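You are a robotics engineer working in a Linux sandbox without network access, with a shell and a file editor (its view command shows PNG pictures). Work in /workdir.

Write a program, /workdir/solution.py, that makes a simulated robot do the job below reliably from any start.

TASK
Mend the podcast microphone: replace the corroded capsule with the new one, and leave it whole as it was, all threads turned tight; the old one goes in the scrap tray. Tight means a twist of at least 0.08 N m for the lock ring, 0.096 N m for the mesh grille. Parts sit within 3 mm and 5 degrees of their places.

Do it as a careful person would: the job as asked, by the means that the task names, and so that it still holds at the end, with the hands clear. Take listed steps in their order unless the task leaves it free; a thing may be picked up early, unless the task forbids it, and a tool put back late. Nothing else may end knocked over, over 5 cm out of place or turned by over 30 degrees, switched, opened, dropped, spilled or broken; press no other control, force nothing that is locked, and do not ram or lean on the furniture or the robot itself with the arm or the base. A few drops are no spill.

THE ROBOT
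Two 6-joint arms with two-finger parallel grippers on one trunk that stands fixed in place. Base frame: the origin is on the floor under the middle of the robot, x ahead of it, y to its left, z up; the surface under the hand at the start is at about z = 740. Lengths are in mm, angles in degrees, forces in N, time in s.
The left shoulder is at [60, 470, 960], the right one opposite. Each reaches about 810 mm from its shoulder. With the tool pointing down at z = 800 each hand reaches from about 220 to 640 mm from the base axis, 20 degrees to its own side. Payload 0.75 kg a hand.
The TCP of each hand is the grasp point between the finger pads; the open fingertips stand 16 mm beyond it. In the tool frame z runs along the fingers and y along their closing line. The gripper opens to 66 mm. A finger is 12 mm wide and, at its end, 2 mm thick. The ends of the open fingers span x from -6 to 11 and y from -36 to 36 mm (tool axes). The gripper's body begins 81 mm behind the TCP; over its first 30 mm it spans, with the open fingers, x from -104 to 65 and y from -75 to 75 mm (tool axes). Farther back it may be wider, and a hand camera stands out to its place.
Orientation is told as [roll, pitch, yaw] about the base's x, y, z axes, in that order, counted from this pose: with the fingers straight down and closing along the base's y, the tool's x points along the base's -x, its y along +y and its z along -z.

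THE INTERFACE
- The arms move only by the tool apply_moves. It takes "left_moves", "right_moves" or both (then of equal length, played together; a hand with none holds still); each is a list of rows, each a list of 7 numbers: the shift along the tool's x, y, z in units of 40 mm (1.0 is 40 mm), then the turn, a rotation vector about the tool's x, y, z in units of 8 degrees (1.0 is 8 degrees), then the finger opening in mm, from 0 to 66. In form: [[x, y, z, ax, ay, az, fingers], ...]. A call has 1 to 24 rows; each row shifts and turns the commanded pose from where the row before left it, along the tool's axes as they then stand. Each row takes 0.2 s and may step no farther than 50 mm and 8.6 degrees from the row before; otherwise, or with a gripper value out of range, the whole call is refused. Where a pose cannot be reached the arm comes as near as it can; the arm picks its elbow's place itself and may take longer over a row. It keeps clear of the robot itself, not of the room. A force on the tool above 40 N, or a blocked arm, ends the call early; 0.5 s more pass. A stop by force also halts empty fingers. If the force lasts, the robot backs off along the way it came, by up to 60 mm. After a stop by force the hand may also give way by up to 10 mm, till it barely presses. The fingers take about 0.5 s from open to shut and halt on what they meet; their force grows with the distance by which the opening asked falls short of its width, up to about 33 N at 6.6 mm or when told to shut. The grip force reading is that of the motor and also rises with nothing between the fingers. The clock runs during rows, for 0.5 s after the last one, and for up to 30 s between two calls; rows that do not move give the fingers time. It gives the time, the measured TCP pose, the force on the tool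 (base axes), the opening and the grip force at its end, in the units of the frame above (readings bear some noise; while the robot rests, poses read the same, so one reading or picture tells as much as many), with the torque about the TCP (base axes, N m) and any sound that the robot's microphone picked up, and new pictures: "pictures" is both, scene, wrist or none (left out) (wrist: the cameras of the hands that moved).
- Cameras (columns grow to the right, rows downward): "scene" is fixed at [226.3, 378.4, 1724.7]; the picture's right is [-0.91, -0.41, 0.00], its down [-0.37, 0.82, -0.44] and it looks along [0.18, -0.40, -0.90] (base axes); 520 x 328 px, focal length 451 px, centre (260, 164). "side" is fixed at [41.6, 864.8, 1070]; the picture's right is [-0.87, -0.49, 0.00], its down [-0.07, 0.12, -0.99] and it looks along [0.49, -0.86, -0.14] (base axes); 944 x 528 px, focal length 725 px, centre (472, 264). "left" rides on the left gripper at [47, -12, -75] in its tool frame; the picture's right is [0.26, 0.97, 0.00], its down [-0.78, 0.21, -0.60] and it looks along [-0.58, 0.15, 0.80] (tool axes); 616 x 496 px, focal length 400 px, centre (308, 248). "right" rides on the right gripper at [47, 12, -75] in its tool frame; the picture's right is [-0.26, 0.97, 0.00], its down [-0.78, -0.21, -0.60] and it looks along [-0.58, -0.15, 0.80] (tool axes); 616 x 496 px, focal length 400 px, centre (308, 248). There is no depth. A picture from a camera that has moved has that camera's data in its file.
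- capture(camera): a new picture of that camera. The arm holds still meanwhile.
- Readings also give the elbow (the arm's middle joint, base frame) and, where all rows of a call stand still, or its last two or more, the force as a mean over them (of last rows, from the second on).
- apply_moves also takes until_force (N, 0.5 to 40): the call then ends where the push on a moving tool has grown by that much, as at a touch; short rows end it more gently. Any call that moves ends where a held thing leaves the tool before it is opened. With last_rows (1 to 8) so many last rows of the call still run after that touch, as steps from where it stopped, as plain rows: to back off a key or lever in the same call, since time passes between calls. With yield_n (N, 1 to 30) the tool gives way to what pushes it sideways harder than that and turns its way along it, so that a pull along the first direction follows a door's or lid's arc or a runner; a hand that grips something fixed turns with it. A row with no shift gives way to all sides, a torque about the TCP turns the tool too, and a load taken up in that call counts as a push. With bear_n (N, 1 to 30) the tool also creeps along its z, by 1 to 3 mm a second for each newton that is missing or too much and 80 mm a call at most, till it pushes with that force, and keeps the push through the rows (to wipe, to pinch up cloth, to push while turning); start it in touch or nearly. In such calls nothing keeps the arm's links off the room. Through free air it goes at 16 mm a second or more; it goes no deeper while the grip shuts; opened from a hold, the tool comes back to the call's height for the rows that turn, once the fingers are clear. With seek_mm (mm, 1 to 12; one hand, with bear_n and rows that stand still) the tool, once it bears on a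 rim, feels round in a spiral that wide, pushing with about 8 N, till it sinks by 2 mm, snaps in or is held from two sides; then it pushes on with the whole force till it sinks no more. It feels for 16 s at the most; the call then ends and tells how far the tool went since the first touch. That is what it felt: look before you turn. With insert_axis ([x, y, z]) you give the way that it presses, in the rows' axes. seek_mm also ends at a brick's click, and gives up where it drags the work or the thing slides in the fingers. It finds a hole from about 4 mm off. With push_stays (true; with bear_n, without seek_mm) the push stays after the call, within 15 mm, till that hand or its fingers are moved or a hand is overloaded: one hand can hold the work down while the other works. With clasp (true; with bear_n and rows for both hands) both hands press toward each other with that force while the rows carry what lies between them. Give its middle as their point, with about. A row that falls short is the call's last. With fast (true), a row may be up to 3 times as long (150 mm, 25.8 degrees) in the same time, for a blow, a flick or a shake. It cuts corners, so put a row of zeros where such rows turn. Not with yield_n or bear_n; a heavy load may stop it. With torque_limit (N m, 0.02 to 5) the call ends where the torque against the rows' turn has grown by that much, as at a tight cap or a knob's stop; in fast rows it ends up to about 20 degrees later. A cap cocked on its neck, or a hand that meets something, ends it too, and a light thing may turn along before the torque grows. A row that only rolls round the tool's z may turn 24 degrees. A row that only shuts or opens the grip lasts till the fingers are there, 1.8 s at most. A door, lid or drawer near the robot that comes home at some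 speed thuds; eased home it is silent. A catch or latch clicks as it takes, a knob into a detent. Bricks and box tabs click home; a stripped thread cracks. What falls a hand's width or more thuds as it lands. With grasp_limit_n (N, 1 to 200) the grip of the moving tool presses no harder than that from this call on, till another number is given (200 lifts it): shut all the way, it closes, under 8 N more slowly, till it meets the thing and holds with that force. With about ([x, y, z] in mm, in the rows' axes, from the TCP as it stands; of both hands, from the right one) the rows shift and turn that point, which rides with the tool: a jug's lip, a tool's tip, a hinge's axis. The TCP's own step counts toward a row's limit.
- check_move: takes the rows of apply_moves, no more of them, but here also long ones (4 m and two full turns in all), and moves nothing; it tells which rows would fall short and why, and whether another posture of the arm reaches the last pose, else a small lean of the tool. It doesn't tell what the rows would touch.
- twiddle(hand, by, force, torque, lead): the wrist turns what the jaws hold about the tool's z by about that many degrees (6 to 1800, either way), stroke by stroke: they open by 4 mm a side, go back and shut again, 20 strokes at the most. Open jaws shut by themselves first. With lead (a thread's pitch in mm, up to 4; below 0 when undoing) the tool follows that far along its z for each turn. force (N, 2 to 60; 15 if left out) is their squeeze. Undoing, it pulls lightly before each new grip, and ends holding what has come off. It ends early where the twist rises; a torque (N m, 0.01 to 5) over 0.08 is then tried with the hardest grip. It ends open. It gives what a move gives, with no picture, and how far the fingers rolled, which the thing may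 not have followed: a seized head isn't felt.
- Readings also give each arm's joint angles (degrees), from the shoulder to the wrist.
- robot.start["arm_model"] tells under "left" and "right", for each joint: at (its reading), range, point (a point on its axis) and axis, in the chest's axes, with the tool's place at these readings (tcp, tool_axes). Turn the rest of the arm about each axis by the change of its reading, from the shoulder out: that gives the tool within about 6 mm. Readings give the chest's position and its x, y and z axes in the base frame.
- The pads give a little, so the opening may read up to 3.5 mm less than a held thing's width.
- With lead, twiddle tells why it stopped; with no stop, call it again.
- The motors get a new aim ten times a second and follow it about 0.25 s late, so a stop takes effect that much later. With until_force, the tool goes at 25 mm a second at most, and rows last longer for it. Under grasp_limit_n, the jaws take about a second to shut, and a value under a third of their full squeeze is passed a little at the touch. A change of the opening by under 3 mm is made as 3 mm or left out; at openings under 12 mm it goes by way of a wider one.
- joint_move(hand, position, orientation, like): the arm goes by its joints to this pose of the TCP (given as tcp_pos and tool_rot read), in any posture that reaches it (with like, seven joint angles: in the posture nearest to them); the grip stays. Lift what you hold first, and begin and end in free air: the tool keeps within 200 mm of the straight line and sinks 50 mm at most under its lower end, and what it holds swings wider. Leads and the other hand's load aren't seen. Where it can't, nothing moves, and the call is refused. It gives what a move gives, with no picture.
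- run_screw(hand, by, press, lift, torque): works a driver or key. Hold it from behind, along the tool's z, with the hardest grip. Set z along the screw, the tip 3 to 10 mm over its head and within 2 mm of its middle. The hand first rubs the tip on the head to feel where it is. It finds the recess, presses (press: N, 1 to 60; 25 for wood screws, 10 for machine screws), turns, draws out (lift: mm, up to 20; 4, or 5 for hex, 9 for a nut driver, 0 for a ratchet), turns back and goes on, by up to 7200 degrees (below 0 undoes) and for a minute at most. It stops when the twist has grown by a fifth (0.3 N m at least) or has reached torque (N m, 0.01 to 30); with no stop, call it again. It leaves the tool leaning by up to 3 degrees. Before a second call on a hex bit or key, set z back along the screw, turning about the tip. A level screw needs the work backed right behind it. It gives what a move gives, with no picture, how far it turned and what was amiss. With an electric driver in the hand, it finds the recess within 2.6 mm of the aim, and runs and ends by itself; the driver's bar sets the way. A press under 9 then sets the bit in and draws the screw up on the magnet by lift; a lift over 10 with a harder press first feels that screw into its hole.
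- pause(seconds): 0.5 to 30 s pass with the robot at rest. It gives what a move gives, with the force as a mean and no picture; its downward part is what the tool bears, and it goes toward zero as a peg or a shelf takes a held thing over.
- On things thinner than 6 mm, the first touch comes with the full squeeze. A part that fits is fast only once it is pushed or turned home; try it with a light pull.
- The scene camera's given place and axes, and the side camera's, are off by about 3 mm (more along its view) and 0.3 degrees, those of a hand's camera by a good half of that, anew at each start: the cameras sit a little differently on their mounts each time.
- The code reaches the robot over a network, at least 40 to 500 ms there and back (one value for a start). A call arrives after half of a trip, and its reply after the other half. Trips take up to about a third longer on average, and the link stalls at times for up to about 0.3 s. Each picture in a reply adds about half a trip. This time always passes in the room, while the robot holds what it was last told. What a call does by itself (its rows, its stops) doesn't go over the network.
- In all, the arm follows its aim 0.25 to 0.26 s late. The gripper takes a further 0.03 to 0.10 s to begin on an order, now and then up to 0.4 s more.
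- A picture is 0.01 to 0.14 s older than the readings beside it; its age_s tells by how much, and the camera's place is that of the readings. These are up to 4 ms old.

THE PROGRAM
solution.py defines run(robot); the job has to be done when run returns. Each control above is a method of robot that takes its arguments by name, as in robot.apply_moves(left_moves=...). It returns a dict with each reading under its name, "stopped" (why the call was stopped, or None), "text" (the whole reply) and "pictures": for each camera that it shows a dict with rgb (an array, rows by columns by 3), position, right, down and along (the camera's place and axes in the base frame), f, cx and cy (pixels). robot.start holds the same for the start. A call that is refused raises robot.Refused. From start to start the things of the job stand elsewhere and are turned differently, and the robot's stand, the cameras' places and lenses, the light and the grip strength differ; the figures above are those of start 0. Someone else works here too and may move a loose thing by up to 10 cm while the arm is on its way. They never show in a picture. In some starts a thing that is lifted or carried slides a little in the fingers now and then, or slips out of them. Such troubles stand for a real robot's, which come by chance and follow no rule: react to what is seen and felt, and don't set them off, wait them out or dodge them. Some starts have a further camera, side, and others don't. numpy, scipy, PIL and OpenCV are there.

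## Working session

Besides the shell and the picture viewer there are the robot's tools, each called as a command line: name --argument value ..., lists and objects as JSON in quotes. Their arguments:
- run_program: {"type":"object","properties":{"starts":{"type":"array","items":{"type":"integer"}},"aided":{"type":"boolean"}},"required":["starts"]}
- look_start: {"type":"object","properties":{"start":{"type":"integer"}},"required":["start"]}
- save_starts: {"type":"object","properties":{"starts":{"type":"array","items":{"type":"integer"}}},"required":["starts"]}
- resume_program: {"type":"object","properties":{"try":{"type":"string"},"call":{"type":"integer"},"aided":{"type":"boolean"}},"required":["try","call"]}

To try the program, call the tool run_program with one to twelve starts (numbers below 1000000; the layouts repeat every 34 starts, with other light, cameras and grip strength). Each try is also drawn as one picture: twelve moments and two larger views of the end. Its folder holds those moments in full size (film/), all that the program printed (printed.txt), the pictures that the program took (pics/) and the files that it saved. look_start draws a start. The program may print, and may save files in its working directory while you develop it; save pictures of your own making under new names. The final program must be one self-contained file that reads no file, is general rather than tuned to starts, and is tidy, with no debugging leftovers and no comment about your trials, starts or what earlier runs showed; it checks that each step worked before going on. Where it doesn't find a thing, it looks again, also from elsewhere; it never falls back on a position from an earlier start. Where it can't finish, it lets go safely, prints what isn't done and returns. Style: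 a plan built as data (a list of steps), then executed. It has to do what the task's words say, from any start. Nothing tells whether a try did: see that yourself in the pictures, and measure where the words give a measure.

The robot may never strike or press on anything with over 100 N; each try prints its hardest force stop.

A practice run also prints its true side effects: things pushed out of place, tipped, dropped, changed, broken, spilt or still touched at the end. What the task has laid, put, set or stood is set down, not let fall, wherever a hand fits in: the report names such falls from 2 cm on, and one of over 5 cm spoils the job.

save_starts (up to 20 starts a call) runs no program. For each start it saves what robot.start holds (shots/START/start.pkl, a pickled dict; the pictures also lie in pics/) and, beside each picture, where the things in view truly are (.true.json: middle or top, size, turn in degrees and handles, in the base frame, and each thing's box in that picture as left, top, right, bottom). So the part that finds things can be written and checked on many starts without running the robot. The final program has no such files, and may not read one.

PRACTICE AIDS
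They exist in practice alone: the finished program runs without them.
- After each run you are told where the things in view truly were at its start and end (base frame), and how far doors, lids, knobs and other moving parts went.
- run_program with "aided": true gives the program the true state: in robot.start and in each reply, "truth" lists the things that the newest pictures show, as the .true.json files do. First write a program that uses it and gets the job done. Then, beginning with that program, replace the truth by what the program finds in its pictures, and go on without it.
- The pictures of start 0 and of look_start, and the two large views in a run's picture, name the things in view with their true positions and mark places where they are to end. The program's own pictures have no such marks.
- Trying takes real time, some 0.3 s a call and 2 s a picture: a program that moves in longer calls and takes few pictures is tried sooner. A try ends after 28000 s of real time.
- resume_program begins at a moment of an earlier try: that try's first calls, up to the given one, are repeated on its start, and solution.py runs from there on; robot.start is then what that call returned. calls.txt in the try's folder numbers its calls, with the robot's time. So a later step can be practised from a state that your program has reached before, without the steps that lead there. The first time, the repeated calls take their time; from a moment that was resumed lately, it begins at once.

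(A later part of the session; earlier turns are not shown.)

```bash
cd /workdir; ls; ls dev src runs | head -120; cat src/10_geometry.py src/20_arm.py
```

```text
__pycache__
camerr.py
dev
dump.py
pics
runs
sheet0.png
sheet1.png
sheet2.png
shots
solution.py
src
start0
t.png
t2.png
dev:
a1.py
a2.py
a3.py
a4.py
a5.py
a6.py
a7.py
a8.py
a9.py
build.sh
bundle.py
crop.py
dbg.py
e1.py
e2.py
e3.py
e4.py
e5.py
e6.py
e7.py
ex.py
last.sh
lib0.py
off.py
p1.py
p2.py
p3.py
p4.py
plot.py
sheet.py
util.py
vis0.py

runs:
003_start0
004_start0
004_start6
005_start0
006_start0
007_start0
008_start0
009_start0
010_start0
011_start0
012_start0
012_start29
014_start0
014_start34
014_start9
015_start0
016_start0
017_start0
018_start0
019_start0

src:
10_geometry.py
20_arm.py
30_vision.py
35_shapes.py
"""Mend the podcast microphone: take it apart, swap the capsule, put it together again.

Lengths are in mm, angles in degrees, forces in N and torques in N m.
"""
import cv2
import numpy as np
from scipy.spatial.transform import Rotation

UP = np.array([0.0, 0.0, 1.0])
TABLE_Z = 740.0
FINGERS_DOWN = np.diag([-1.0, 1.0, -1.0])


class Trouble(Exception):
    """A step did not work out."""


# ---------------------------------------------------------------- geometry

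def norm(v):
    return np.linalg.norm(v, axis=-1)


def unit(v):
    return v / np.maximum(norm(v), 1e-12)[..., None]


def flat(v):
    """The level part of a vector."""
    return np.asarray(v, float) * [1, 1, 0]


def turned(vector):
    """Rotation matrix of a rotation vector."""
    return cv2.Rodrigues(np.radians(np.asarray(vector, float)))[0]


def turn_of(matrix):
    """Rotation vector of a rotation matrix."""
    return np.degrees(Rotation.from_matrix(matrix).as_rotvec())


def angle(a, b):
    return np.degrees(np.arctan2(norm(np.cross(a, b)), a @ b))


def swing(a, b):
    """The least rotation that takes direction a to direction b."""
    return turned(unit(np.cross(a, b)) * angle(a, b))


# ---------------------------------------------------------------- arms

class Chain:
    """Kinematics of one arm, from the model that the robot gives at the start."""

    def __init__(self, start, name):
        model = start["arm_model"][name]
        self.used = [i for i, (low, high) in enumerate(model["range"]) if high > low]
        origin, axes = np.array(start["chest position"]), np.array(start["chest axes"])
        self.rest = np.array(model["at"])[self.used]
        self.points = origin + np.array(model["point"])[self.used] @ axes
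        self.axes = unit(np.array(model["axis"])[self.used] @ axes)
        self.low, self.high = np.array(model["range"])[self.used].T + [[3], [-3]]
        self.low[2] = 22.0
        self.tcp = origin + np.array(model["tcp"]) @ axes
        self.tool = Rotation.from_matrix((np.array(model["tool_axes"]) @ axes).T).as_matrix()
        self.shoulder = self.points[1]

    def forward(self, q):
        """TCP, tool axes and the Jacobian (per degree) at joint angles q."""
        rot, shift, axes, points = np.eye(3), np.zeros(3), [], []
        for axis, point, by in zip(self.axes, self.points, q - self.rest):
            axes.append(rot @ axis)
            points.append(rot @ point + shift)
            step = turned(axis * by)
            shift, rot = shift + rot @ (point - step @ point), rot @ step
        tcp, axes = rot @ self.tcp + shift, np.array(axes)
        return tcp, rot @ self.tool, np.r_[np.radians(np.cross(axes, tcp - points)).T, axes.T]

    def solve(self, tcp, tool, q):
        """Joint angles for a pose; with only the tool's z given, the last joint stays as in q."""
        q, free = np.array(q, float), 5 if tool.ndim == 1 else 6
        for _ in range(60):
            p, axes, jac = self.forward(q)
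            if free == 5:
                z = axes[:, 2]
                jac[3:] -= np.outer(z, z @ jac[3:])
                miss = np.r_[tcp - p, unit(np.cross(z, tool)) * angle(z, tool)]
            else:
                miss = np.r_[tcp - p, turn_of(tool @ axes.T)]
            if abs(miss).max() < 0.005:
                return q
            jac = jac[:, :free]
            step = np.linalg.solve(jac.T @ jac + 1e-4 * np.eye(free), jac.T @ miss)
            q[:free] += step * min(1.0, 15 / abs(step).max())
            q[2] = max(q[2], 5.0)
        return None

    def posture(self, tcp, along, spin=0.0):
        """Elbow-up joint angles within the joints' ranges for a TCP and finger direction, or None."""
        bearing = np.degrees(np.arctan2(*(tcp - self.shoulder)[1::-1])) * self.axes[0, 2]
        q = self.solve(tcp, along, [bearing, 30, 80, 0, 60, spin])
        return q if q is not None and (q >= self.low).all() and (q <= self.high).all() else None


class Hand:
    """One arm with soft, sticky joints, steered joint by joint through rows of tool steps.

    A joint rests anywhere within a band around its order plus its sag. So it is moved by
    ordering it past its goal by half that band, and then eased to the band's middle,
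    where friction holds it.
    """

    def __init__(self, robot, name):
        self.robot, self.name = robot, name
        self.chain = Chain(robot.start, name)
        self.read(robot.start)
        self.goal = self.q.copy()
        self.order = self.q - self.slack(self.q)[0]
        self.lead = np.zeros(6)
        self.bias = np.zeros(6)
        self.opening = 66.0

    def read(self, reply):
        self.reply = reply
        self.p = np.array(reply[self.name + "_tcp_pos"])
        self.axes = Rotation.from_euler("xyz", reply[self.name + "_tool_rot"], degrees=True).as_matrix() @ FINGERS_DOWN
        self.width = reply[self.name + "_gripper_width"]
        self.twist = -float(np.array(reply[self.name + "_wrist_torque"]) @ self.axes[:, 2])
        coarse = np.array(reply[self.name + "_joint angles"])[self.chain.used]
        fine = self.chain.solve(self.p, self.axes, coarse)
        self.q = coarse if fine is None else fine

    def slack(self, q):
        """Each joint's sag and half the width of its friction band."""
        p, axes, _ = self.chain.forward(q)
        reach = norm(flat(p - 170 * axes[:, 2] - self.chain.shoulder))
        return (np.array([0, 0.003 * reach - 0.3, 0.55, 0, 0, 0]),
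                np.array([0.2, 0.3 + 0.001 * reach, 0.58, 0.2, 0.22, 0.33]))

    def order_for(self, q, lead):
        sag, band = self.slack(q)
        return q - sag - self.bias + band * lead

    def send(self, orders, **options):
        """Plays joint orders as rows. Gives the reason if the robot stopped them."""
        rows = []
        for order in orders:
            (p, axes, _), (p_end, axes_end, _) = self.chain.forward(self.order), self.chain.forward(order)
            only_rolls = abs(order - self.order)[:5].max() < 1e-6
            turn = norm(turn_of(axes.T @ axes_end))
            count = int(max(norm(p_end - p) / 48, turn / (23.5 if only_rolls else 8.4))) + 1
            for q in np.linspace(self.order, order, count + 1)[1:]:
                p_next, axes_next, _ = self.chain.forward(q)
                row = np.r_[axes.T @ (p_next - p) / 40, turn_of(axes.T @ axes_next) / 8]
                if only_rolls:
                    row[:5] = 0
                rows.append([*map(float, row), float(self.opening)])
                p, axes = p_next, axes_next
            self.order = np.array(order)
        for i in range(0, len(rows), 24):
            self.read(self.robot.apply_moves(**{self.name + "_moves": rows[i:i + 24]}, **options))
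            if self.reply["stopped"]:
                reason = self.reply["stopped"]
                self.order = self.q.copy()
                self.jump(self.q)
                return reason
        return None

    def follow(self, path, ease=True, **options):
        """Moves through the given joint angles."""
        orders = []
        for q in path:
            self.lead = np.clip(self.lead + (q - self.goal) / 0.06, -1, 1)
            self.goal = np.array(q)
            orders.append(self.order_for(q, self.lead))
        if ease:
            self.lead = np.zeros(6)
            orders += [orders[-1]] * 3 + [self.order_for(self.goal, self.lead)]
        return self.send(orders, **options)

    def line(self, start, tcp, along, spin, pace):
        """Joint angles along a straight line from the posture start, pace mm apart."""
        p, axes, _ = self.chain.forward(start)
        count = int(max(norm(tcp - p) / pace, angle(axes[:, 2], along) / 5, abs(spin - start[5]) / 7)) + 1
        path = [self.chain.posture(p + (tcp - p) * t, unit(axes[:, 2] * (1 - t) + along * t),
                                   start[5] + (spin - start[5]) * t) for t in np.linspace(0, 1, count + 1)[1:]]
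        if path[-1] is None:
            raise Trouble("the %s hand does not reach %s" % (self.name, np.round(tcp)))
        return [q for q in path if q is not None]

    def move(self, *places, along=-UP, spin=None, pace=35.0, **options):
        """Takes the TCP through the places in straight lines."""
        path = [self.goal]
        for place in places:
            path += self.line(path[-1], np.asarray(place, float), along, self.goal[5] if spin is None else spin, pace)
        return self.follow(path[1:], **options)

    def settle(self, tcp, along, across=0.6, height=1.0):
        """Corrects the pose till it reads right, with the wrist and shoulder alone if they can do it."""
        for _ in range(8):
            miss = tcp - self.p
            if norm(miss[:2]) < across and abs(miss[2]) < height and angle(self.axes[:, 2], along) < 0.8:
                return True
            spin = self.goal[5]
            self.goal = np.r_[self.q[:5], spin]
            joints = [3, 4] + [1] * int(abs(miss[2]) > 0.8 * height)
            q = self.goal.copy()
            q[joints] += np.linalg.lstsq(self.chain.forward(q)[2][:3, joints], miss, rcond=None)[0]
            if norm(miss) > 6 or angle(self.chain.forward(q)[1][:, 2], along) > 0.6:
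                q = self.line(self.goal, tcp, along, spin, 50)[-1]
            driven = abs(q - self.goal) > 0.06
            self.follow([q])
            self.bias[1:3] += 0.2 * ((self.q - q).clip(-0.5, 0.5) * driven - 0.3 * self.bias)[1:3]
        return norm(tcp - self.p) < 3

    def jump(self, q):
        """Goes to a posture by the joints, after which the order is known exactly."""
        self.goal, self.lead = np.array(q), np.zeros(6)
        order = self.order_for(self.goal, self.lead)
        p, axes, _ = self.chain.forward(order)
        rpy = Rotation.from_matrix(axes @ FINGERS_DOWN).as_euler("xyz", degrees=True)
        try:
            self.read(self.robot.joint_move(hand=self.name, position=p.tolist(), orientation=rpy.tolist(),
                                            like=np.insert(order, 2, 0).tolist()))
        except self.robot.Refused:
            return False
        self.order = self.q.copy() if self.reply["stopped"] else order
        return not self.reply["stopped"]

    def roll(self, spin, rate=22.0, **options):
        """Turns the last joint alone, the others keeping their orders."""
        order = np.r_[self.order[:5], spin]
        self.goal = np.r_[self.goal[:5], spin]
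        return self.send(np.linspace(self.order, order, int(abs(spin - self.order[5]) / rate) + 2)[1:], **options)

    def grip(self, opening, force=None):
        self.opening = opening
        return self.send([self.order] * 3, **({} if force is None else {"grasp_limit_n": force}))
```

```bash
cd /workdir; cat src/30_vision.py src/35_shapes.py; ls src
```

```text
# ---------------------------------------------------------------- vision

ROUND = np.array([[np.cos(a), np.sin(a), 0.0] for a in np.linspace(0, 2 * np.pi, 120, endpoint=False)])
# A finger in the tool's axes, y counted from its inner face: its corners, and three edges that show.
FINGER = np.array([[x, y, z] for z, xs, ys in ((15.6, (-1.6, 8), (0, 3)), (-46, (-14.6, 21), (0, 27)))
                   for x in xs for y in ys])
FINGER_EDGES = np.array([[[-11.22, 0, -30], [-1.58, 0, 15.55]],
                         [[-1.58, 0, 15.55], [7.97, 0, 15.49]],
                         [[7.97, 2.88, 15.49], [14.43, 15.01, -15]]])


class View:
    """A picture with its camera's place, and a mask of what is not hidden by the hand."""

    def __init__(self, picture):
        self.centre = np.array(picture["position"], float)
        self.axes = np.array([picture["right"], picture["down"], picture["along"]], float)
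        self.f, self.middle = picture["f"], np.array([picture["cx"], picture["cy"]]) - 0.5
        self.rgb = np.asarray(picture["rgb"], np.uint8)
        self.tone = cv2.GaussianBlur(np.sqrt(self.rgb.astype(np.float32) + 8) * 16, (0, 0), 0.7)
        self.free = np.zeros(self.rgb.shape[:2], np.uint8)
        self.free[2:-2, 2:-2] = 1

    def project(self, points):
        local = (points - self.centre) @ self.axes.T
        return local[..., :2] / np.maximum(local[..., 2:], 5) * self.f + self.middle

    def at(self, pixels, z):
        """Where the pixels' rays meet the level z."""
        slope = (np.asarray(pixels, float) - self.middle) / self.f
        rays = slope @ self.axes[:2] + self.axes[2]
        return self.centre + rays * ((z - self.centre[2]) / np.minimum(rays[..., 2:], -1e-3))

    def pick(self, image, pixels):
        index = np.round(pixels).astype(int)
        return image[index[..., 1].clip(0, image.shape[0] - 1), index[..., 0].clip(0, image.shape[1] - 1)]

    def sees(self, pixels):
        return self.pick(self.free, pixels) > 0

    def cover(self, points, margin=0):
        """Mask of the pixels that the convex hull of the points covers."""
        mask = np.zeros_like(self.free)
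        hull = cv2.convexHull(self.project(points).round().astype(np.int32))
        cv2.fillConvexPoly(mask, hull, 1)
        if margin:
            cv2.polylines(mask, [hull], True, int(margin > 0), 2 * abs(margin))
        return mask > 0

    def hide(self, points, margin):
        self.free[self.cover(points, margin)] = 0

    def nearest_edges(self, tone, pixels, normals, reach):
        """For each outline pixel, the distance to the best edge along its normal and that edge's weight."""
        steps = np.arange(-reach - 1, reach + 1.25, 0.5)
        grid = pixels[:, None] + steps[None, :, None] * normals[:, None]
        tangents = (normals[:, ::-1] * [1, -1])[:, None]
        strip = sum(cv2.remap(tone, (grid + k * tangents).astype(np.float32), None, cv2.INTER_LINEAR,
                              borderMode=cv2.BORDER_REPLICATE) for k in (-1.2, 0, 1.2)) / 3
        slope = norm(strip[:, 2:] - strip[:, :-2]) * self.sees(grid[:, 1:-1])
        before, here, after, steps = slope[:, :-2], slope[:, 1:-1], slope[:, 2:], steps[2:-2]
        peaks = here * ((here >= before) & (here > after)) * np.exp(-0.5 * (steps / reach) ** 2)
        best = np.arange(len(pixels)), peaks.argmax(1)
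        before, here, after = before[best], here[best] * (peaks[best] > 0), after[best]
        between = ((after - before) / np.maximum(2 * here - before - after, 1e-3)).clip(-1, 1)
        return steps[best[1]] + 0.25 * between, (here / 8).clip(0, 1) ** 2


def disc(radius):
    return cv2.getStructuringElement(cv2.MORPH_ELLIPSE, (2 * int(round(radius)) + 1,) * 2)


def lathe(profile, origin=0.0, axis=UP):
    """Points on the circles (radius, height) around an axis."""
    return origin + np.concatenate([ROUND * r + UP * z for r, z in profile]) @ swing(UP, axis).T


def along_curve(points, pixels, gap, keep=None):
    """Points gap pixels apart on a closed curve, with their outward normals in the picture."""
    steps = np.roll(pixels, -1, 0) - pixels
    lengths = norm(steps) + 1e-9
    ends = np.r_[0, np.cumsum(lengths)]
    at = np.linspace(0, ends[-1], int(min(ends[-1] / gap, 400)) + 1, endpoint=False)
    i = np.searchsorted(ends, at, "right") - 1
    share = ((at - ends[i]) / lengths[i])[:, None]
    found = points[i] * (1 - share) + np.roll(points, -1, 0)[i] * share
    normals = steps[i][:, ::-1] * [1, -1] / lengths[i, None]
    normals *= np.sign((normals * (pixels[i] - pixels.mean(0))).sum())
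    return (found, normals) if keep is None else (found[keep[i]], normals[keep[i]])


def outline(view, shape, origin, axis, gap):
    """The visible edges of a shape: points in its own frame, and their normals in the picture.

    A shape lists convex turned pieces from the bottom up. Each has a profile and creases
    (radius, height, side), which show on the near side (1), the far side (-1) or all round (0).
    """
    frame = swing(UP, axis)
    eye = frame.T @ (view.centre - origin)
    points, normals, covers, tags = [], [], [], []
    for k, (profile, creases) in reversed(list(enumerate(shape))):
        ring = lathe(profile)
        pixels = view.project(origin + ring @ frame.T)
        hull = cv2.convexHull(pixels.astype(np.float32), returnPoints=False)[:, 0]
        rim = pixels[hull]
        sides = unit((np.roll(rim, -1, 0) - rim)[:, ::-1] * [1, -1])
        sides *= np.sign((sides * (rim - rim.mean(0))).sum())
        own = sides, (sides * rim).sum(1)
        curves = [along_curve(ring[hull], rim, gap)]
        for r, z, side in creases:
            circle = ROUND * r + UP * z
            curves.append(along_curve(circle, view.project(origin + circle @ frame.T), gap,
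                                      side * (ROUND @ eye - r) >= 0))
        for is_crease, (curve, across) in enumerate(curves):
            pixels = view.project(origin + curve @ frame.T)
            shown = np.ones(len(curve), bool)
            for other, offsets in covers:
                shown &= (pixels @ other.T - offsets).max(1) > 1.5
            if is_crease:
                shown &= (pixels @ own[0].T - own[1]).max(1) < -2
            points.append(curve[shown])
            normals.append(across[shown])
            tags.append(np.full(shown.sum(), 10 * k + is_crease))  # DEV
        covers.append(own)
    outline.tags = np.concatenate(tags)  # DEV
    return np.concatenate(points), np.concatenate(normals)


class Match:
    """Lays a shape's outline on a picture's edges, shifting it and tilting it about a pivot.

    spread is how far the guess may be off: three shifts and two tilts, in the axes of frame.
    score is the share of the outline that ends on an edge. A meshed thing is full of edges,
    so there only those count fully that have a smooth surface outside them.
    """

    def __init__(self, view, shape, origin, axis, pivot, spread, meshed=False, frame=np.eye(3)):
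        self.view, self.shape, self.spread = view, shape, np.array(spread, float)
        self.guess, self.frame = (origin, axis, pivot), frame
        self.tone, self.meshed = view.tone, meshed
        if meshed:
            top = origin + axis * shape[-1][0][-1][1]
            self.tone = cv2.morphologyEx(view.tone, cv2.MORPH_OPEN, disc(1.3 * view.f / norm(top - view.centre)))
        self.score, self.change, self.doubt = 0.0, np.zeros(5), self.spread
        self.dev = None  # DEV
        for change in self.candidates(6 if meshed else 4):
            score, change, doubt = self.refine(change)
            if score > self.score:
                self.score, self.change, self.doubt = score, change, doubt
                self.dev = self.last  # DEV
        self.origin, self.axis = self.pose(self.change)

    def pose(self, change):
        origin, axis, pivot = self.guess
        tilt = turned(self.frame[:, :2] @ change[3:])
        return pivot + tilt @ (origin - pivot) + self.frame @ change[:3], tilt @ axis

    def edges(self, change, gap):
        """The outline's pixels and normals, and how the pixels move with the five unknowns."""
        origin, axis = self.pose(change)
        points, normals = outline(self.view, self.shape, origin, axis, gap)
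        self.local = points  # DEV
        points = origin + points @ swing(UP, axis).T
        arms = points - self.guess[2] - self.frame @ change[:3]
        pixels = self.view.project(points)
        moves = [*self.frame.T, *(np.radians(np.cross(about, arms)) for about in self.frame.T[:2])]
        return pixels, normals, np.stack([(self.view.project(points + m / 100) - pixels) * 100 for m in moves], -1)

    def candidates(self, count):
        """A few distinct poses that fit roughly, found by a random search on blurred edge maps."""
        view = self.view
        pixels, normals, motion = self.edges(np.zeros(5), 5.0)
        gx, gy = cv2.Sobel(self.tone, -1, 1, 0) / 8, cv2.Sobel(self.tone, -1, 0, 1) / 8
        xx, xy, yy = (gx * gx).sum(2), (gx * gy).sum(2), (gy * gy).sum(2)
        maps = []
        for c, s in ROUND[:60:6, :2].astype(np.float32):
            across = np.maximum(c * c * xx + 2 * c * s * xy + s * s * yy, 0)
            edge = ((np.sqrt(across) - 1.5 * np.sqrt(abs(xx + yy - across)) - 2) / 10).clip(0, 1) * view.free
            maps.append(np.where(view.free, cv2.GaussianBlur(cv2.dilate(edge, np.ones((3, 3))), (0, 0), 2), 0.2))
        maps = np.array(maps)
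        way = np.round(np.arctan2(normals[:, 1], normals[:, 0]) / np.pi * len(maps)).astype(int) % len(maps)
        busy = cv2.GaussianBlur(((np.sqrt(xx + yy) - 3) / 8).clip(0, 1), (0, 0), 1.5)

        def best_first(changes):
            index = (pixels + (changes @ motion.reshape(-1, 5).T).reshape(len(changes), -1, 2)).round().astype(int)
            hits = maps[way, index[..., 1].clip(0, maps.shape[1] - 1), index[..., 0].clip(0, maps.shape[2] - 1)]
            if self.meshed:
                hits = hits * (1 - 0.7 * view.pick(busy, index + 7 * normals))
            return changes[np.argsort(0.003 * ((changes / self.spread) ** 2).sum(1) - hits.mean(1))]

        random = np.random.default_rng(0)
        changes = np.r_[np.zeros((1, 5)), random.normal(size=(4000, 5)) * self.spread * 1.2]
        for scale in (0.3, 0.12):
            changes = best_first(changes)[:40]
            changes = np.r_[changes, np.repeat(changes, 30, 0) + random.normal(size=(1200, 5)) * self.spread * scale]
        changes, slopes = best_first(changes), (motion * normals[:, :, None]).sum(1)
        while count and len(changes):
            yield changes[0]
            changes, count = changes[abs((changes - changes[0]) @ slopes.T).mean(1) > 3], count - 1

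    def refine(self, change):
        change, scores = np.array(change), []
        for reach in (8, 5, 3, 2, 2):
            pixels, normals, motion = self.edges(change, 3.0)
            shown = self.view.sees(pixels)
            if shown.sum() < 12:
                return 0.0, change, self.spread
            pixels, normals, slopes = pixels[shown], normals[shown], (motion * normals[:, :, None]).sum(1)[shown]
            gaps, strength = self.view.nearest_edges(self.tone if reach > 2 else self.view.tone, pixels, normals, reach)
            step = np.zeros(5)
            for width in (1, 0.8, 0.6, 0.4, 0.3, 0.3):
                weights = strength / (1 + ((gaps - slopes @ step) / (reach * width)) ** 2) ** 2 / 4
                normal = slopes.T @ (slopes * weights[:, None]) + np.diag(self.spread ** -2)
                step = np.linalg.solve(normal, slopes.T @ (weights * gaps) - change / self.spread ** 2)
            change += step
            good = strength * (abs(gaps - slopes @ step) < reach / 2)
            if self.meshed:
                good = good * (1 - 0.6 * self.view.nearest_edges(self.view.tone, pixels + 6 * normals, normals, 2)[1])
            scores.append(good.mean())
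        self.last = dict(U=pixels, N=normals, e=gaps - slopes @ step, good=good, w=strength, K=outline.tags[shown], P=self.local[shown])  # DEV
        return (scores[2] + scores[4]) / 2, change, np.sqrt(np.diag(np.linalg.inv(normal)))


# ---------------------------------------------------------------- the things

BODY = [([(54, 1.2), (54, 9), (52.5, 10.5)], []), ([(20.5, 16.2), (20.5, 95)], [])]
THREAD = [([(17.5, 95), (17.5, 103)], [(17.5, 103, 1)])]
NECK = [([(13, 103), (13, 113)], [(13, 113, 1), (9.25, 113, 0)])]
FLANGE = [([(12.55, 8.5), (12.55, 11)], [])]
HEAD = [(10, 11), (10, 29.5), (9, 30.6)]
OLD_CAPSULE = FLANGE + [(HEAD, [])]
NEW_CAPSULE = FLANGE + [(HEAD, [(10, 29.5, 1), (8.05, 30.6, 0)])]
RING = [([(16.3, 0), (16.3, 13.5)], [(16.3, 13.5, 1), (10.25, 13.5, 1)])]
GRILLE = [([(20.4, 0), (20.4, 51.5), (18.6, 56.2), (15.5, 58)], [(20.4, 15.2, 1)])]
FOAM = [([(25.7, 0), (27.5, 3), (27.5, 46), (26.6, 50.5), (24.1, 54.3), (20.3, 56.9), (15.8, 57.8)], [])]


def raised(shape, by):
    return [([(r, z + by) for r, z in profile], [(r, z + by, side) for r, z, side in creases])
            for profile, creases in shape]


class Part:
    """A round part that stands upright.

    seat is the height of its foot on the microphone, hold the height above its foot at which the
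    pads grip it, width and squeeze belong to that grip. rise is how far it stands above its seat.
    """

    def __init__(self, name, shape, marks, seat, hold, width, squeeze, tight=None):
        self.name, self.shape, self.marks = name, shape, marks
        self.seat, self.hold, self.width, self.squeeze, self.tight = seat, hold, width, squeeze, tight
        self.meshed = shape is GRILLE
        self.place, self.rise = None, 0.0

    @property
    def height(self):
        return self.shape[-1][0][-1][1]

    @property
    def profile(self):
        return [point for profile, _ in self.shape for point in profile]


class Microphone(Part):
    """The body with whatever parts are on it."""

    def __init__(self, parts):
        super().__init__("microphone", BODY, dark_marks, seat=0, hold=82, width=41, squeeze=25)
        self.parts = parts
        self.rebuild()

    def rebuild(self):
        shapes = [raised(part.shape, part.seat + part.rise) for part in self.parts]
        if len(shapes) > 2:
            self.shape = BODY + sum(shapes[2:], [])
        elif len(shapes) == 2:
            (_, (head, creases)), ring = shapes
            self.shape = BODY + THREAD + ring + [([(head[0][0], ring[0][0][1][1])] + head[1:], creases)]
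        else:
            self.shape = BODY + THREAD + NECK + sum(shapes, [])
        self.meshed = len(shapes) == 3


10_geometry.py
20_arm.py
30_vision.py
35_shapes.py
```

```bash
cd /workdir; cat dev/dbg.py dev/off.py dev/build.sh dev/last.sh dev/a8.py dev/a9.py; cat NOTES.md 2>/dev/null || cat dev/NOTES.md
```

```text
# ---- development only
import builtins, pickle
np.set_printoptions(precision=2, suppress=True, linewidth=220)
_f = open('log.txt', 'w')
def log(*a): builtins.print(*[('%.2f' % x if isinstance(x, float) else x) for x in a], file=_f, flush=True)
def truth(d, name):
    for x in d.get('truth', []):
        if name in x['name'] and 'centre' in x and 'holder' not in x['name']: return x
def tr(d, *names):
    X = [(n, truth(d, n)) for n in names or ('micro', 'new', 'corr', 'ring', 'grille', 'foam')]
    log('      T', ' | '.join('%s %d %d %d y%d t%d' % (n, *x['centre'], x.get('yaw', 0), x.get('tilt', 0)) for n, x in X if x))
def show(h, tag):
    p, A, _ = h.chain.forward(h.goal); d = h.reply
    log(tag, 't', d['time'], 'p', h.p, 'miss', h.p - p, turn_of(h.axes @ A.T), 'F', d[h.name + '_contact_force'], 'tw', h.twist, 'w', h.width, d['stopped'] or '', *[l for l in d['text'].split('\n') if 'sound' in l.lower() or 'hear' in l])
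def draw(v, ms, k=2):
    im = cv2.resize(v.rgb, None, fx=k, fy=k, interpolation=cv2.INTER_CUBIC)
    for m in ms:
        if m.dev:
            for u, g in zip(m.dev['U'], m.dev['good']): cv2.circle(im, tuple(((u + .5) * k - .5).round().astype(int).tolist()), 1, (0, 255, 0) if g > .4 else (255, 0, 255), -1)
    return im
CT=np.array([47.2,-12.6,-75.2]);CA=np.array([[.256,.9667,0],[-.7759,.2054,-.5965],[-.5766,.1528,.8026]])
def pview(h):
    d=h.robot.capture(camera=h.name); h.truth=d; v=View(d['pictures'][h.name]); R=v.axes.T@CA
    v.centre=h.p+R@CT; v.p,v.R=h.p,R
    for sg in (-1,1): v.hide(v.p+((FINGER+[0,h.width/2,0])*[1,sg,1])@R.T,7)
    return v
def plook(h,shape,o,E,sig=(5,5,5,2.5,2.5)):
    v=pview(h); p=v.p; m=Match(v,shape,p+E.T@(o-p),E.T@UP,p,sig); E=swing(m.axis,UP); o=p+E@(m.origin-p)
    log('look',o,turn_of(E),float(m.score),m.doubt); return o,E
def pside(h,*n): tr(h.robot.capture(camera='side'),*n)
def paim(h,p,E,tol=.6,spin=None,pace=10):
    t=h.reply['time']; h.move(p,along=-E.T@UP,spin=spin,pace=pace); ok=h.settle(p,-E.T@UP,tol,tol*1.6)
    log('aim',ok,h.p-p,'took',h.reply['time']-t,'bias',h.bias[1:3],'F',h.reply[h.name+'_contact_force'])
import sys,glob,json,pickle,os,time
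from PIL import Image
sys.path.insert(0,'dev')
for f in sorted(glob.glob('src/*.py')): exec(compile(open(f).read(),f,'exec'))
exec(open('dev/dbg.py').read().replace("open('log.txt', 'w')","sys.stdout")); exec(open('dev/util.py').read())
def mk(pic,w):
    v=View(pic); R=v.axes.T@CA; v.p=v.centre-R@CT; v.R=R
    for sg in (-1,1): v.hide(v.p+((FINGER+[0,w/2,0])*[1,sg,1])@R.T,7)
    return v
def cut(v,m):
    d=m.dev; lo,hi=d['U'].min(0),d['U'].max(0); c=lo+hi; h=(hi-lo).max()+24
    return np.array(Image.fromarray(draw(v,[m])).crop((int(c[0]-h),int(c[1]-h),int(c[0]+h),int(c[1]+h))))
def shots(): return sorted(map(int,os.listdir('shots')))
def start(s): return pickle.load(open(f'shots/{s}/start.pkl','rb'))
def things(s):
    T={}
    for f in glob.glob(f'shots/{s}/pics/*.true.json'):
        for x in json.load(open(f))['things']:
            if 'centre' in x: T[x['name']]=x
    return T
cd /workdir
if [ -n "$1" ]; then cat src/*.py dev/dbg.py dev/$1.py > solution.py; else cat src/*.py > solution.py; fi
python3 -m py_compile solution.py
cd /workdir; d=$(ls -d runs/* | tail -1); cat $d/log.txt; tail -3 $d/calls.txt; python3 dev/sheet.py 5 308 248 $(ls $d/pics/*$1.png | grep -v /000)
exec(open('dev/off.py').read())
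from scipy.optimize import least_squares
# finger corners: inner far -x, inner tip -x, inner tip +x, outer tip +x, outer far +x
def edges(g):
    a=np.array([g[0],0,-30]);b=np.array([g[1],0,g[2]]);c=np.array([g[3],0,g[4]]);d=np.array([g[3],g[5],g[4]]);e=np.array([g[6],g[7],-15])
    return [(a,b),(b,c),(d,e)]
def pts(g,w):
    P=[];T=[]
    for sg in(-1,1):
        for a,b in edges(g):
            t=np.linspace(.12,.88,14)[:,None]; P.append((a+(b-a)*t+[0,w/2+g[8],0])*[1,sg,1]); T.append(np.repeat([unit(b-a)*[1,sg,1]],14,0))
    return np.concatenate(P),np.concatenate(T)
g=np.array([-14,-2.5,17.5,8,17.5,1.5,15.5,9,0.]); g0=g.copy()
V=[]
for s in shots():
    d=start(s)
    for n,m in(('left',1),('right',-1)):
        v=View(d['pictures'][n]); v.c0=np.array([47.05,-12.5,-75.2]) if m>0 else np.array([47.07,12.49,-76.35]); v.axes=CA if m>0 else CA*[[-1,1,1],[1,-1,1],[1,-1,1]]; v.x=np.zeros(3); v.tag=(s,n); V.append(v)
def proj(v,P,x): v.centre=v.c0+x; return v.project(P)
for reach in (14,10,6,3,2,2):
    H=np.diag(np.r_[np.ones(8)/3**2,1/.1**2]); b=-H@(g-g0); P,T=pts(g,66)
    for v in V:
        U=proj(v,P,v.x); N=unit(proj(v,P+T,v.x)-U)[:,::-1]*[1,-1]; d,w0=v.nearest_edges(v.tone,U,N,reach)
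        J=np.array([((proj(v,P,v.x+e*.01)-U)*N).sum(1)*100 for e in np.eye(3)]).T; Js=np.array([((proj(v,pts(g+e*.01,66)[0],v.x)-U)*N).sum(1)*100 for e in np.eye(9)]).T; dx=np.zeros(3)
        for k in(1,.7,.5,.4):
            w=w0/(1+((d-J@dx)/(reach*k))**2)**2/8; A=np.linalg.inv(J.T@(J*w[:,None])+np.eye(3)/1.2**2); r=J.T@(w*d)-v.x/1.2**2; dx=A@r
        B=Js.T@(J*w[:,None]); H+=Js.T@(Js*w[:,None])-B@A@B.T; b+=Js.T@(w*d)-B@A@r; v.upd=(A,B,r); v.e=d-J@dx; v.w=w0
    dg=np.linalg.solve(H,b); g+=dg
    for v in V: A,B,r=v.upd; v.x+=A@(r-B.T@dg)
    X=np.array([v.x for v in V]); sc=np.array([(v.w*(abs(v.e)<1)).mean() for v in V])
    print(reach,g,X[::2].mean(0),X[1::2].mean(0),X.std(0),np.percentile(sc,[0,10,50]))
print(np.median([v.e for v in V[::2]],0).reshape(6,14)); print(V[0].x,V[1].x, abs(X).max(0))
E=turned([.55,-2,0]); ims=[]
for MESH in (1.5,2.5):
  for run,i,w,P in ((10,164,66,(346,121,739)),(10,166,66,(346,121,739)),(19,349,66,(348,121,739)),(19,351,66,(350,121,739)),(10,147,40,0),(10,152,40,0),(10,156,40,0),(10,161,40,0)):
    v=mk(load('runs/%03d_start0/pics/%03d_left.png'%(run,i)),w)
    if P: m=Match(v,GRILLE,v.p+E.T@(P-v.p),E.T@UP,v.p,(4,4,4,.8,.8),True); e=swing(m.axis,UP); print(v.p+e@(m.origin-v.p),turn_of(e),m.score)
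    else: m=Match(v,GRILLE,v.p+v.R[:,2]*40,-v.R[:,2],v.p,(2,2,3,2,2),True); print(v.R.T@(m.origin-v.p),np.degrees(v.R.T@m.axis)[:2],m.score,m.doubt)
    ims.append(cut(v,m))
sheet(ims[8:],'t.png',4,360,360)
exec(open('dev/off.py').read())
E=turned([.55,-2,0]); ims=[]
for MESH,z in ((2,13),(2,15),(1.2,14),(3,14),(2,14)):
  GRILLE[0][1][0]=(20.4,z,1); print(MESH,z)
  for run,i,w,P in ((10,164,66,(346,121,739)),(10,166,66,(346,121,739)),(19,349,66,(348,121,739)),(19,351,66,(350,121,739)),(10,147,40,0),(10,152,40,0),(10,156,40,0),(10,161,40,0)):
    v=mk(load('runs/%03d_start0/pics/%03d_left.png'%(run,i)),w if P else 500)
    if P: m=Match(v,GRILLE,v.p+E.T@(P-v.p),E.T@UP,v.p,(4,4,3,.8,.8),True); e=swing(m.axis,UP); print(v.p+e@(m.origin-v.p),turn_of(e)[:2],'%.2f'%m.score,end=' ')
    else: m=Match(v,GRILLE,v.p+v.R[:,2]*43,-v.R[:,2],v.p,(2,.5,3,.5,2),True,v.R); print(v.R.T@(m.origin-v.p),np.degrees(v.R.T@m.axis)[:2],'%.2f'%m.score,end=' ')
    d=m.dev; k=d['K']==1; print('crease %.2f %.2f'%(d['good'][k].mean(),np.median(d['e'][k])))
    ims.append(cut(v,m))
sheet(ims[-8:],'t.png',4,300,300)
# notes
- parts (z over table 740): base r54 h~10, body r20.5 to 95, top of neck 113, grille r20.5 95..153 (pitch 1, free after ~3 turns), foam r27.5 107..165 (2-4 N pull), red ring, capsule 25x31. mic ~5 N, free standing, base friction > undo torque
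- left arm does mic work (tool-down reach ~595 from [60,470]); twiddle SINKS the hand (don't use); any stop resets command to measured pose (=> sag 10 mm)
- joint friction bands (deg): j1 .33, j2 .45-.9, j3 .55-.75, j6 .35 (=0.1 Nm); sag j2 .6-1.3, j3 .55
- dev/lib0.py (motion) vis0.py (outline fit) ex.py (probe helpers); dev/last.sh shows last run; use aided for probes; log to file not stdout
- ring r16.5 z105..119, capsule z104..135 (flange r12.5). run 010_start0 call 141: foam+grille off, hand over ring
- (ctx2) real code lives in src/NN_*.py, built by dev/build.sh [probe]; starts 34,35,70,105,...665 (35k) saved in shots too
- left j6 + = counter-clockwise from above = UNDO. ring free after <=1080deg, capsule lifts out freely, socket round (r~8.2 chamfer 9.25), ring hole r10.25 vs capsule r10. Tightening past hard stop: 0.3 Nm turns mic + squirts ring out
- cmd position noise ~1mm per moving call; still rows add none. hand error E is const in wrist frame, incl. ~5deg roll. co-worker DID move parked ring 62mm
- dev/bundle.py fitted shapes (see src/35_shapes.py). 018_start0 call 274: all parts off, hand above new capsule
```

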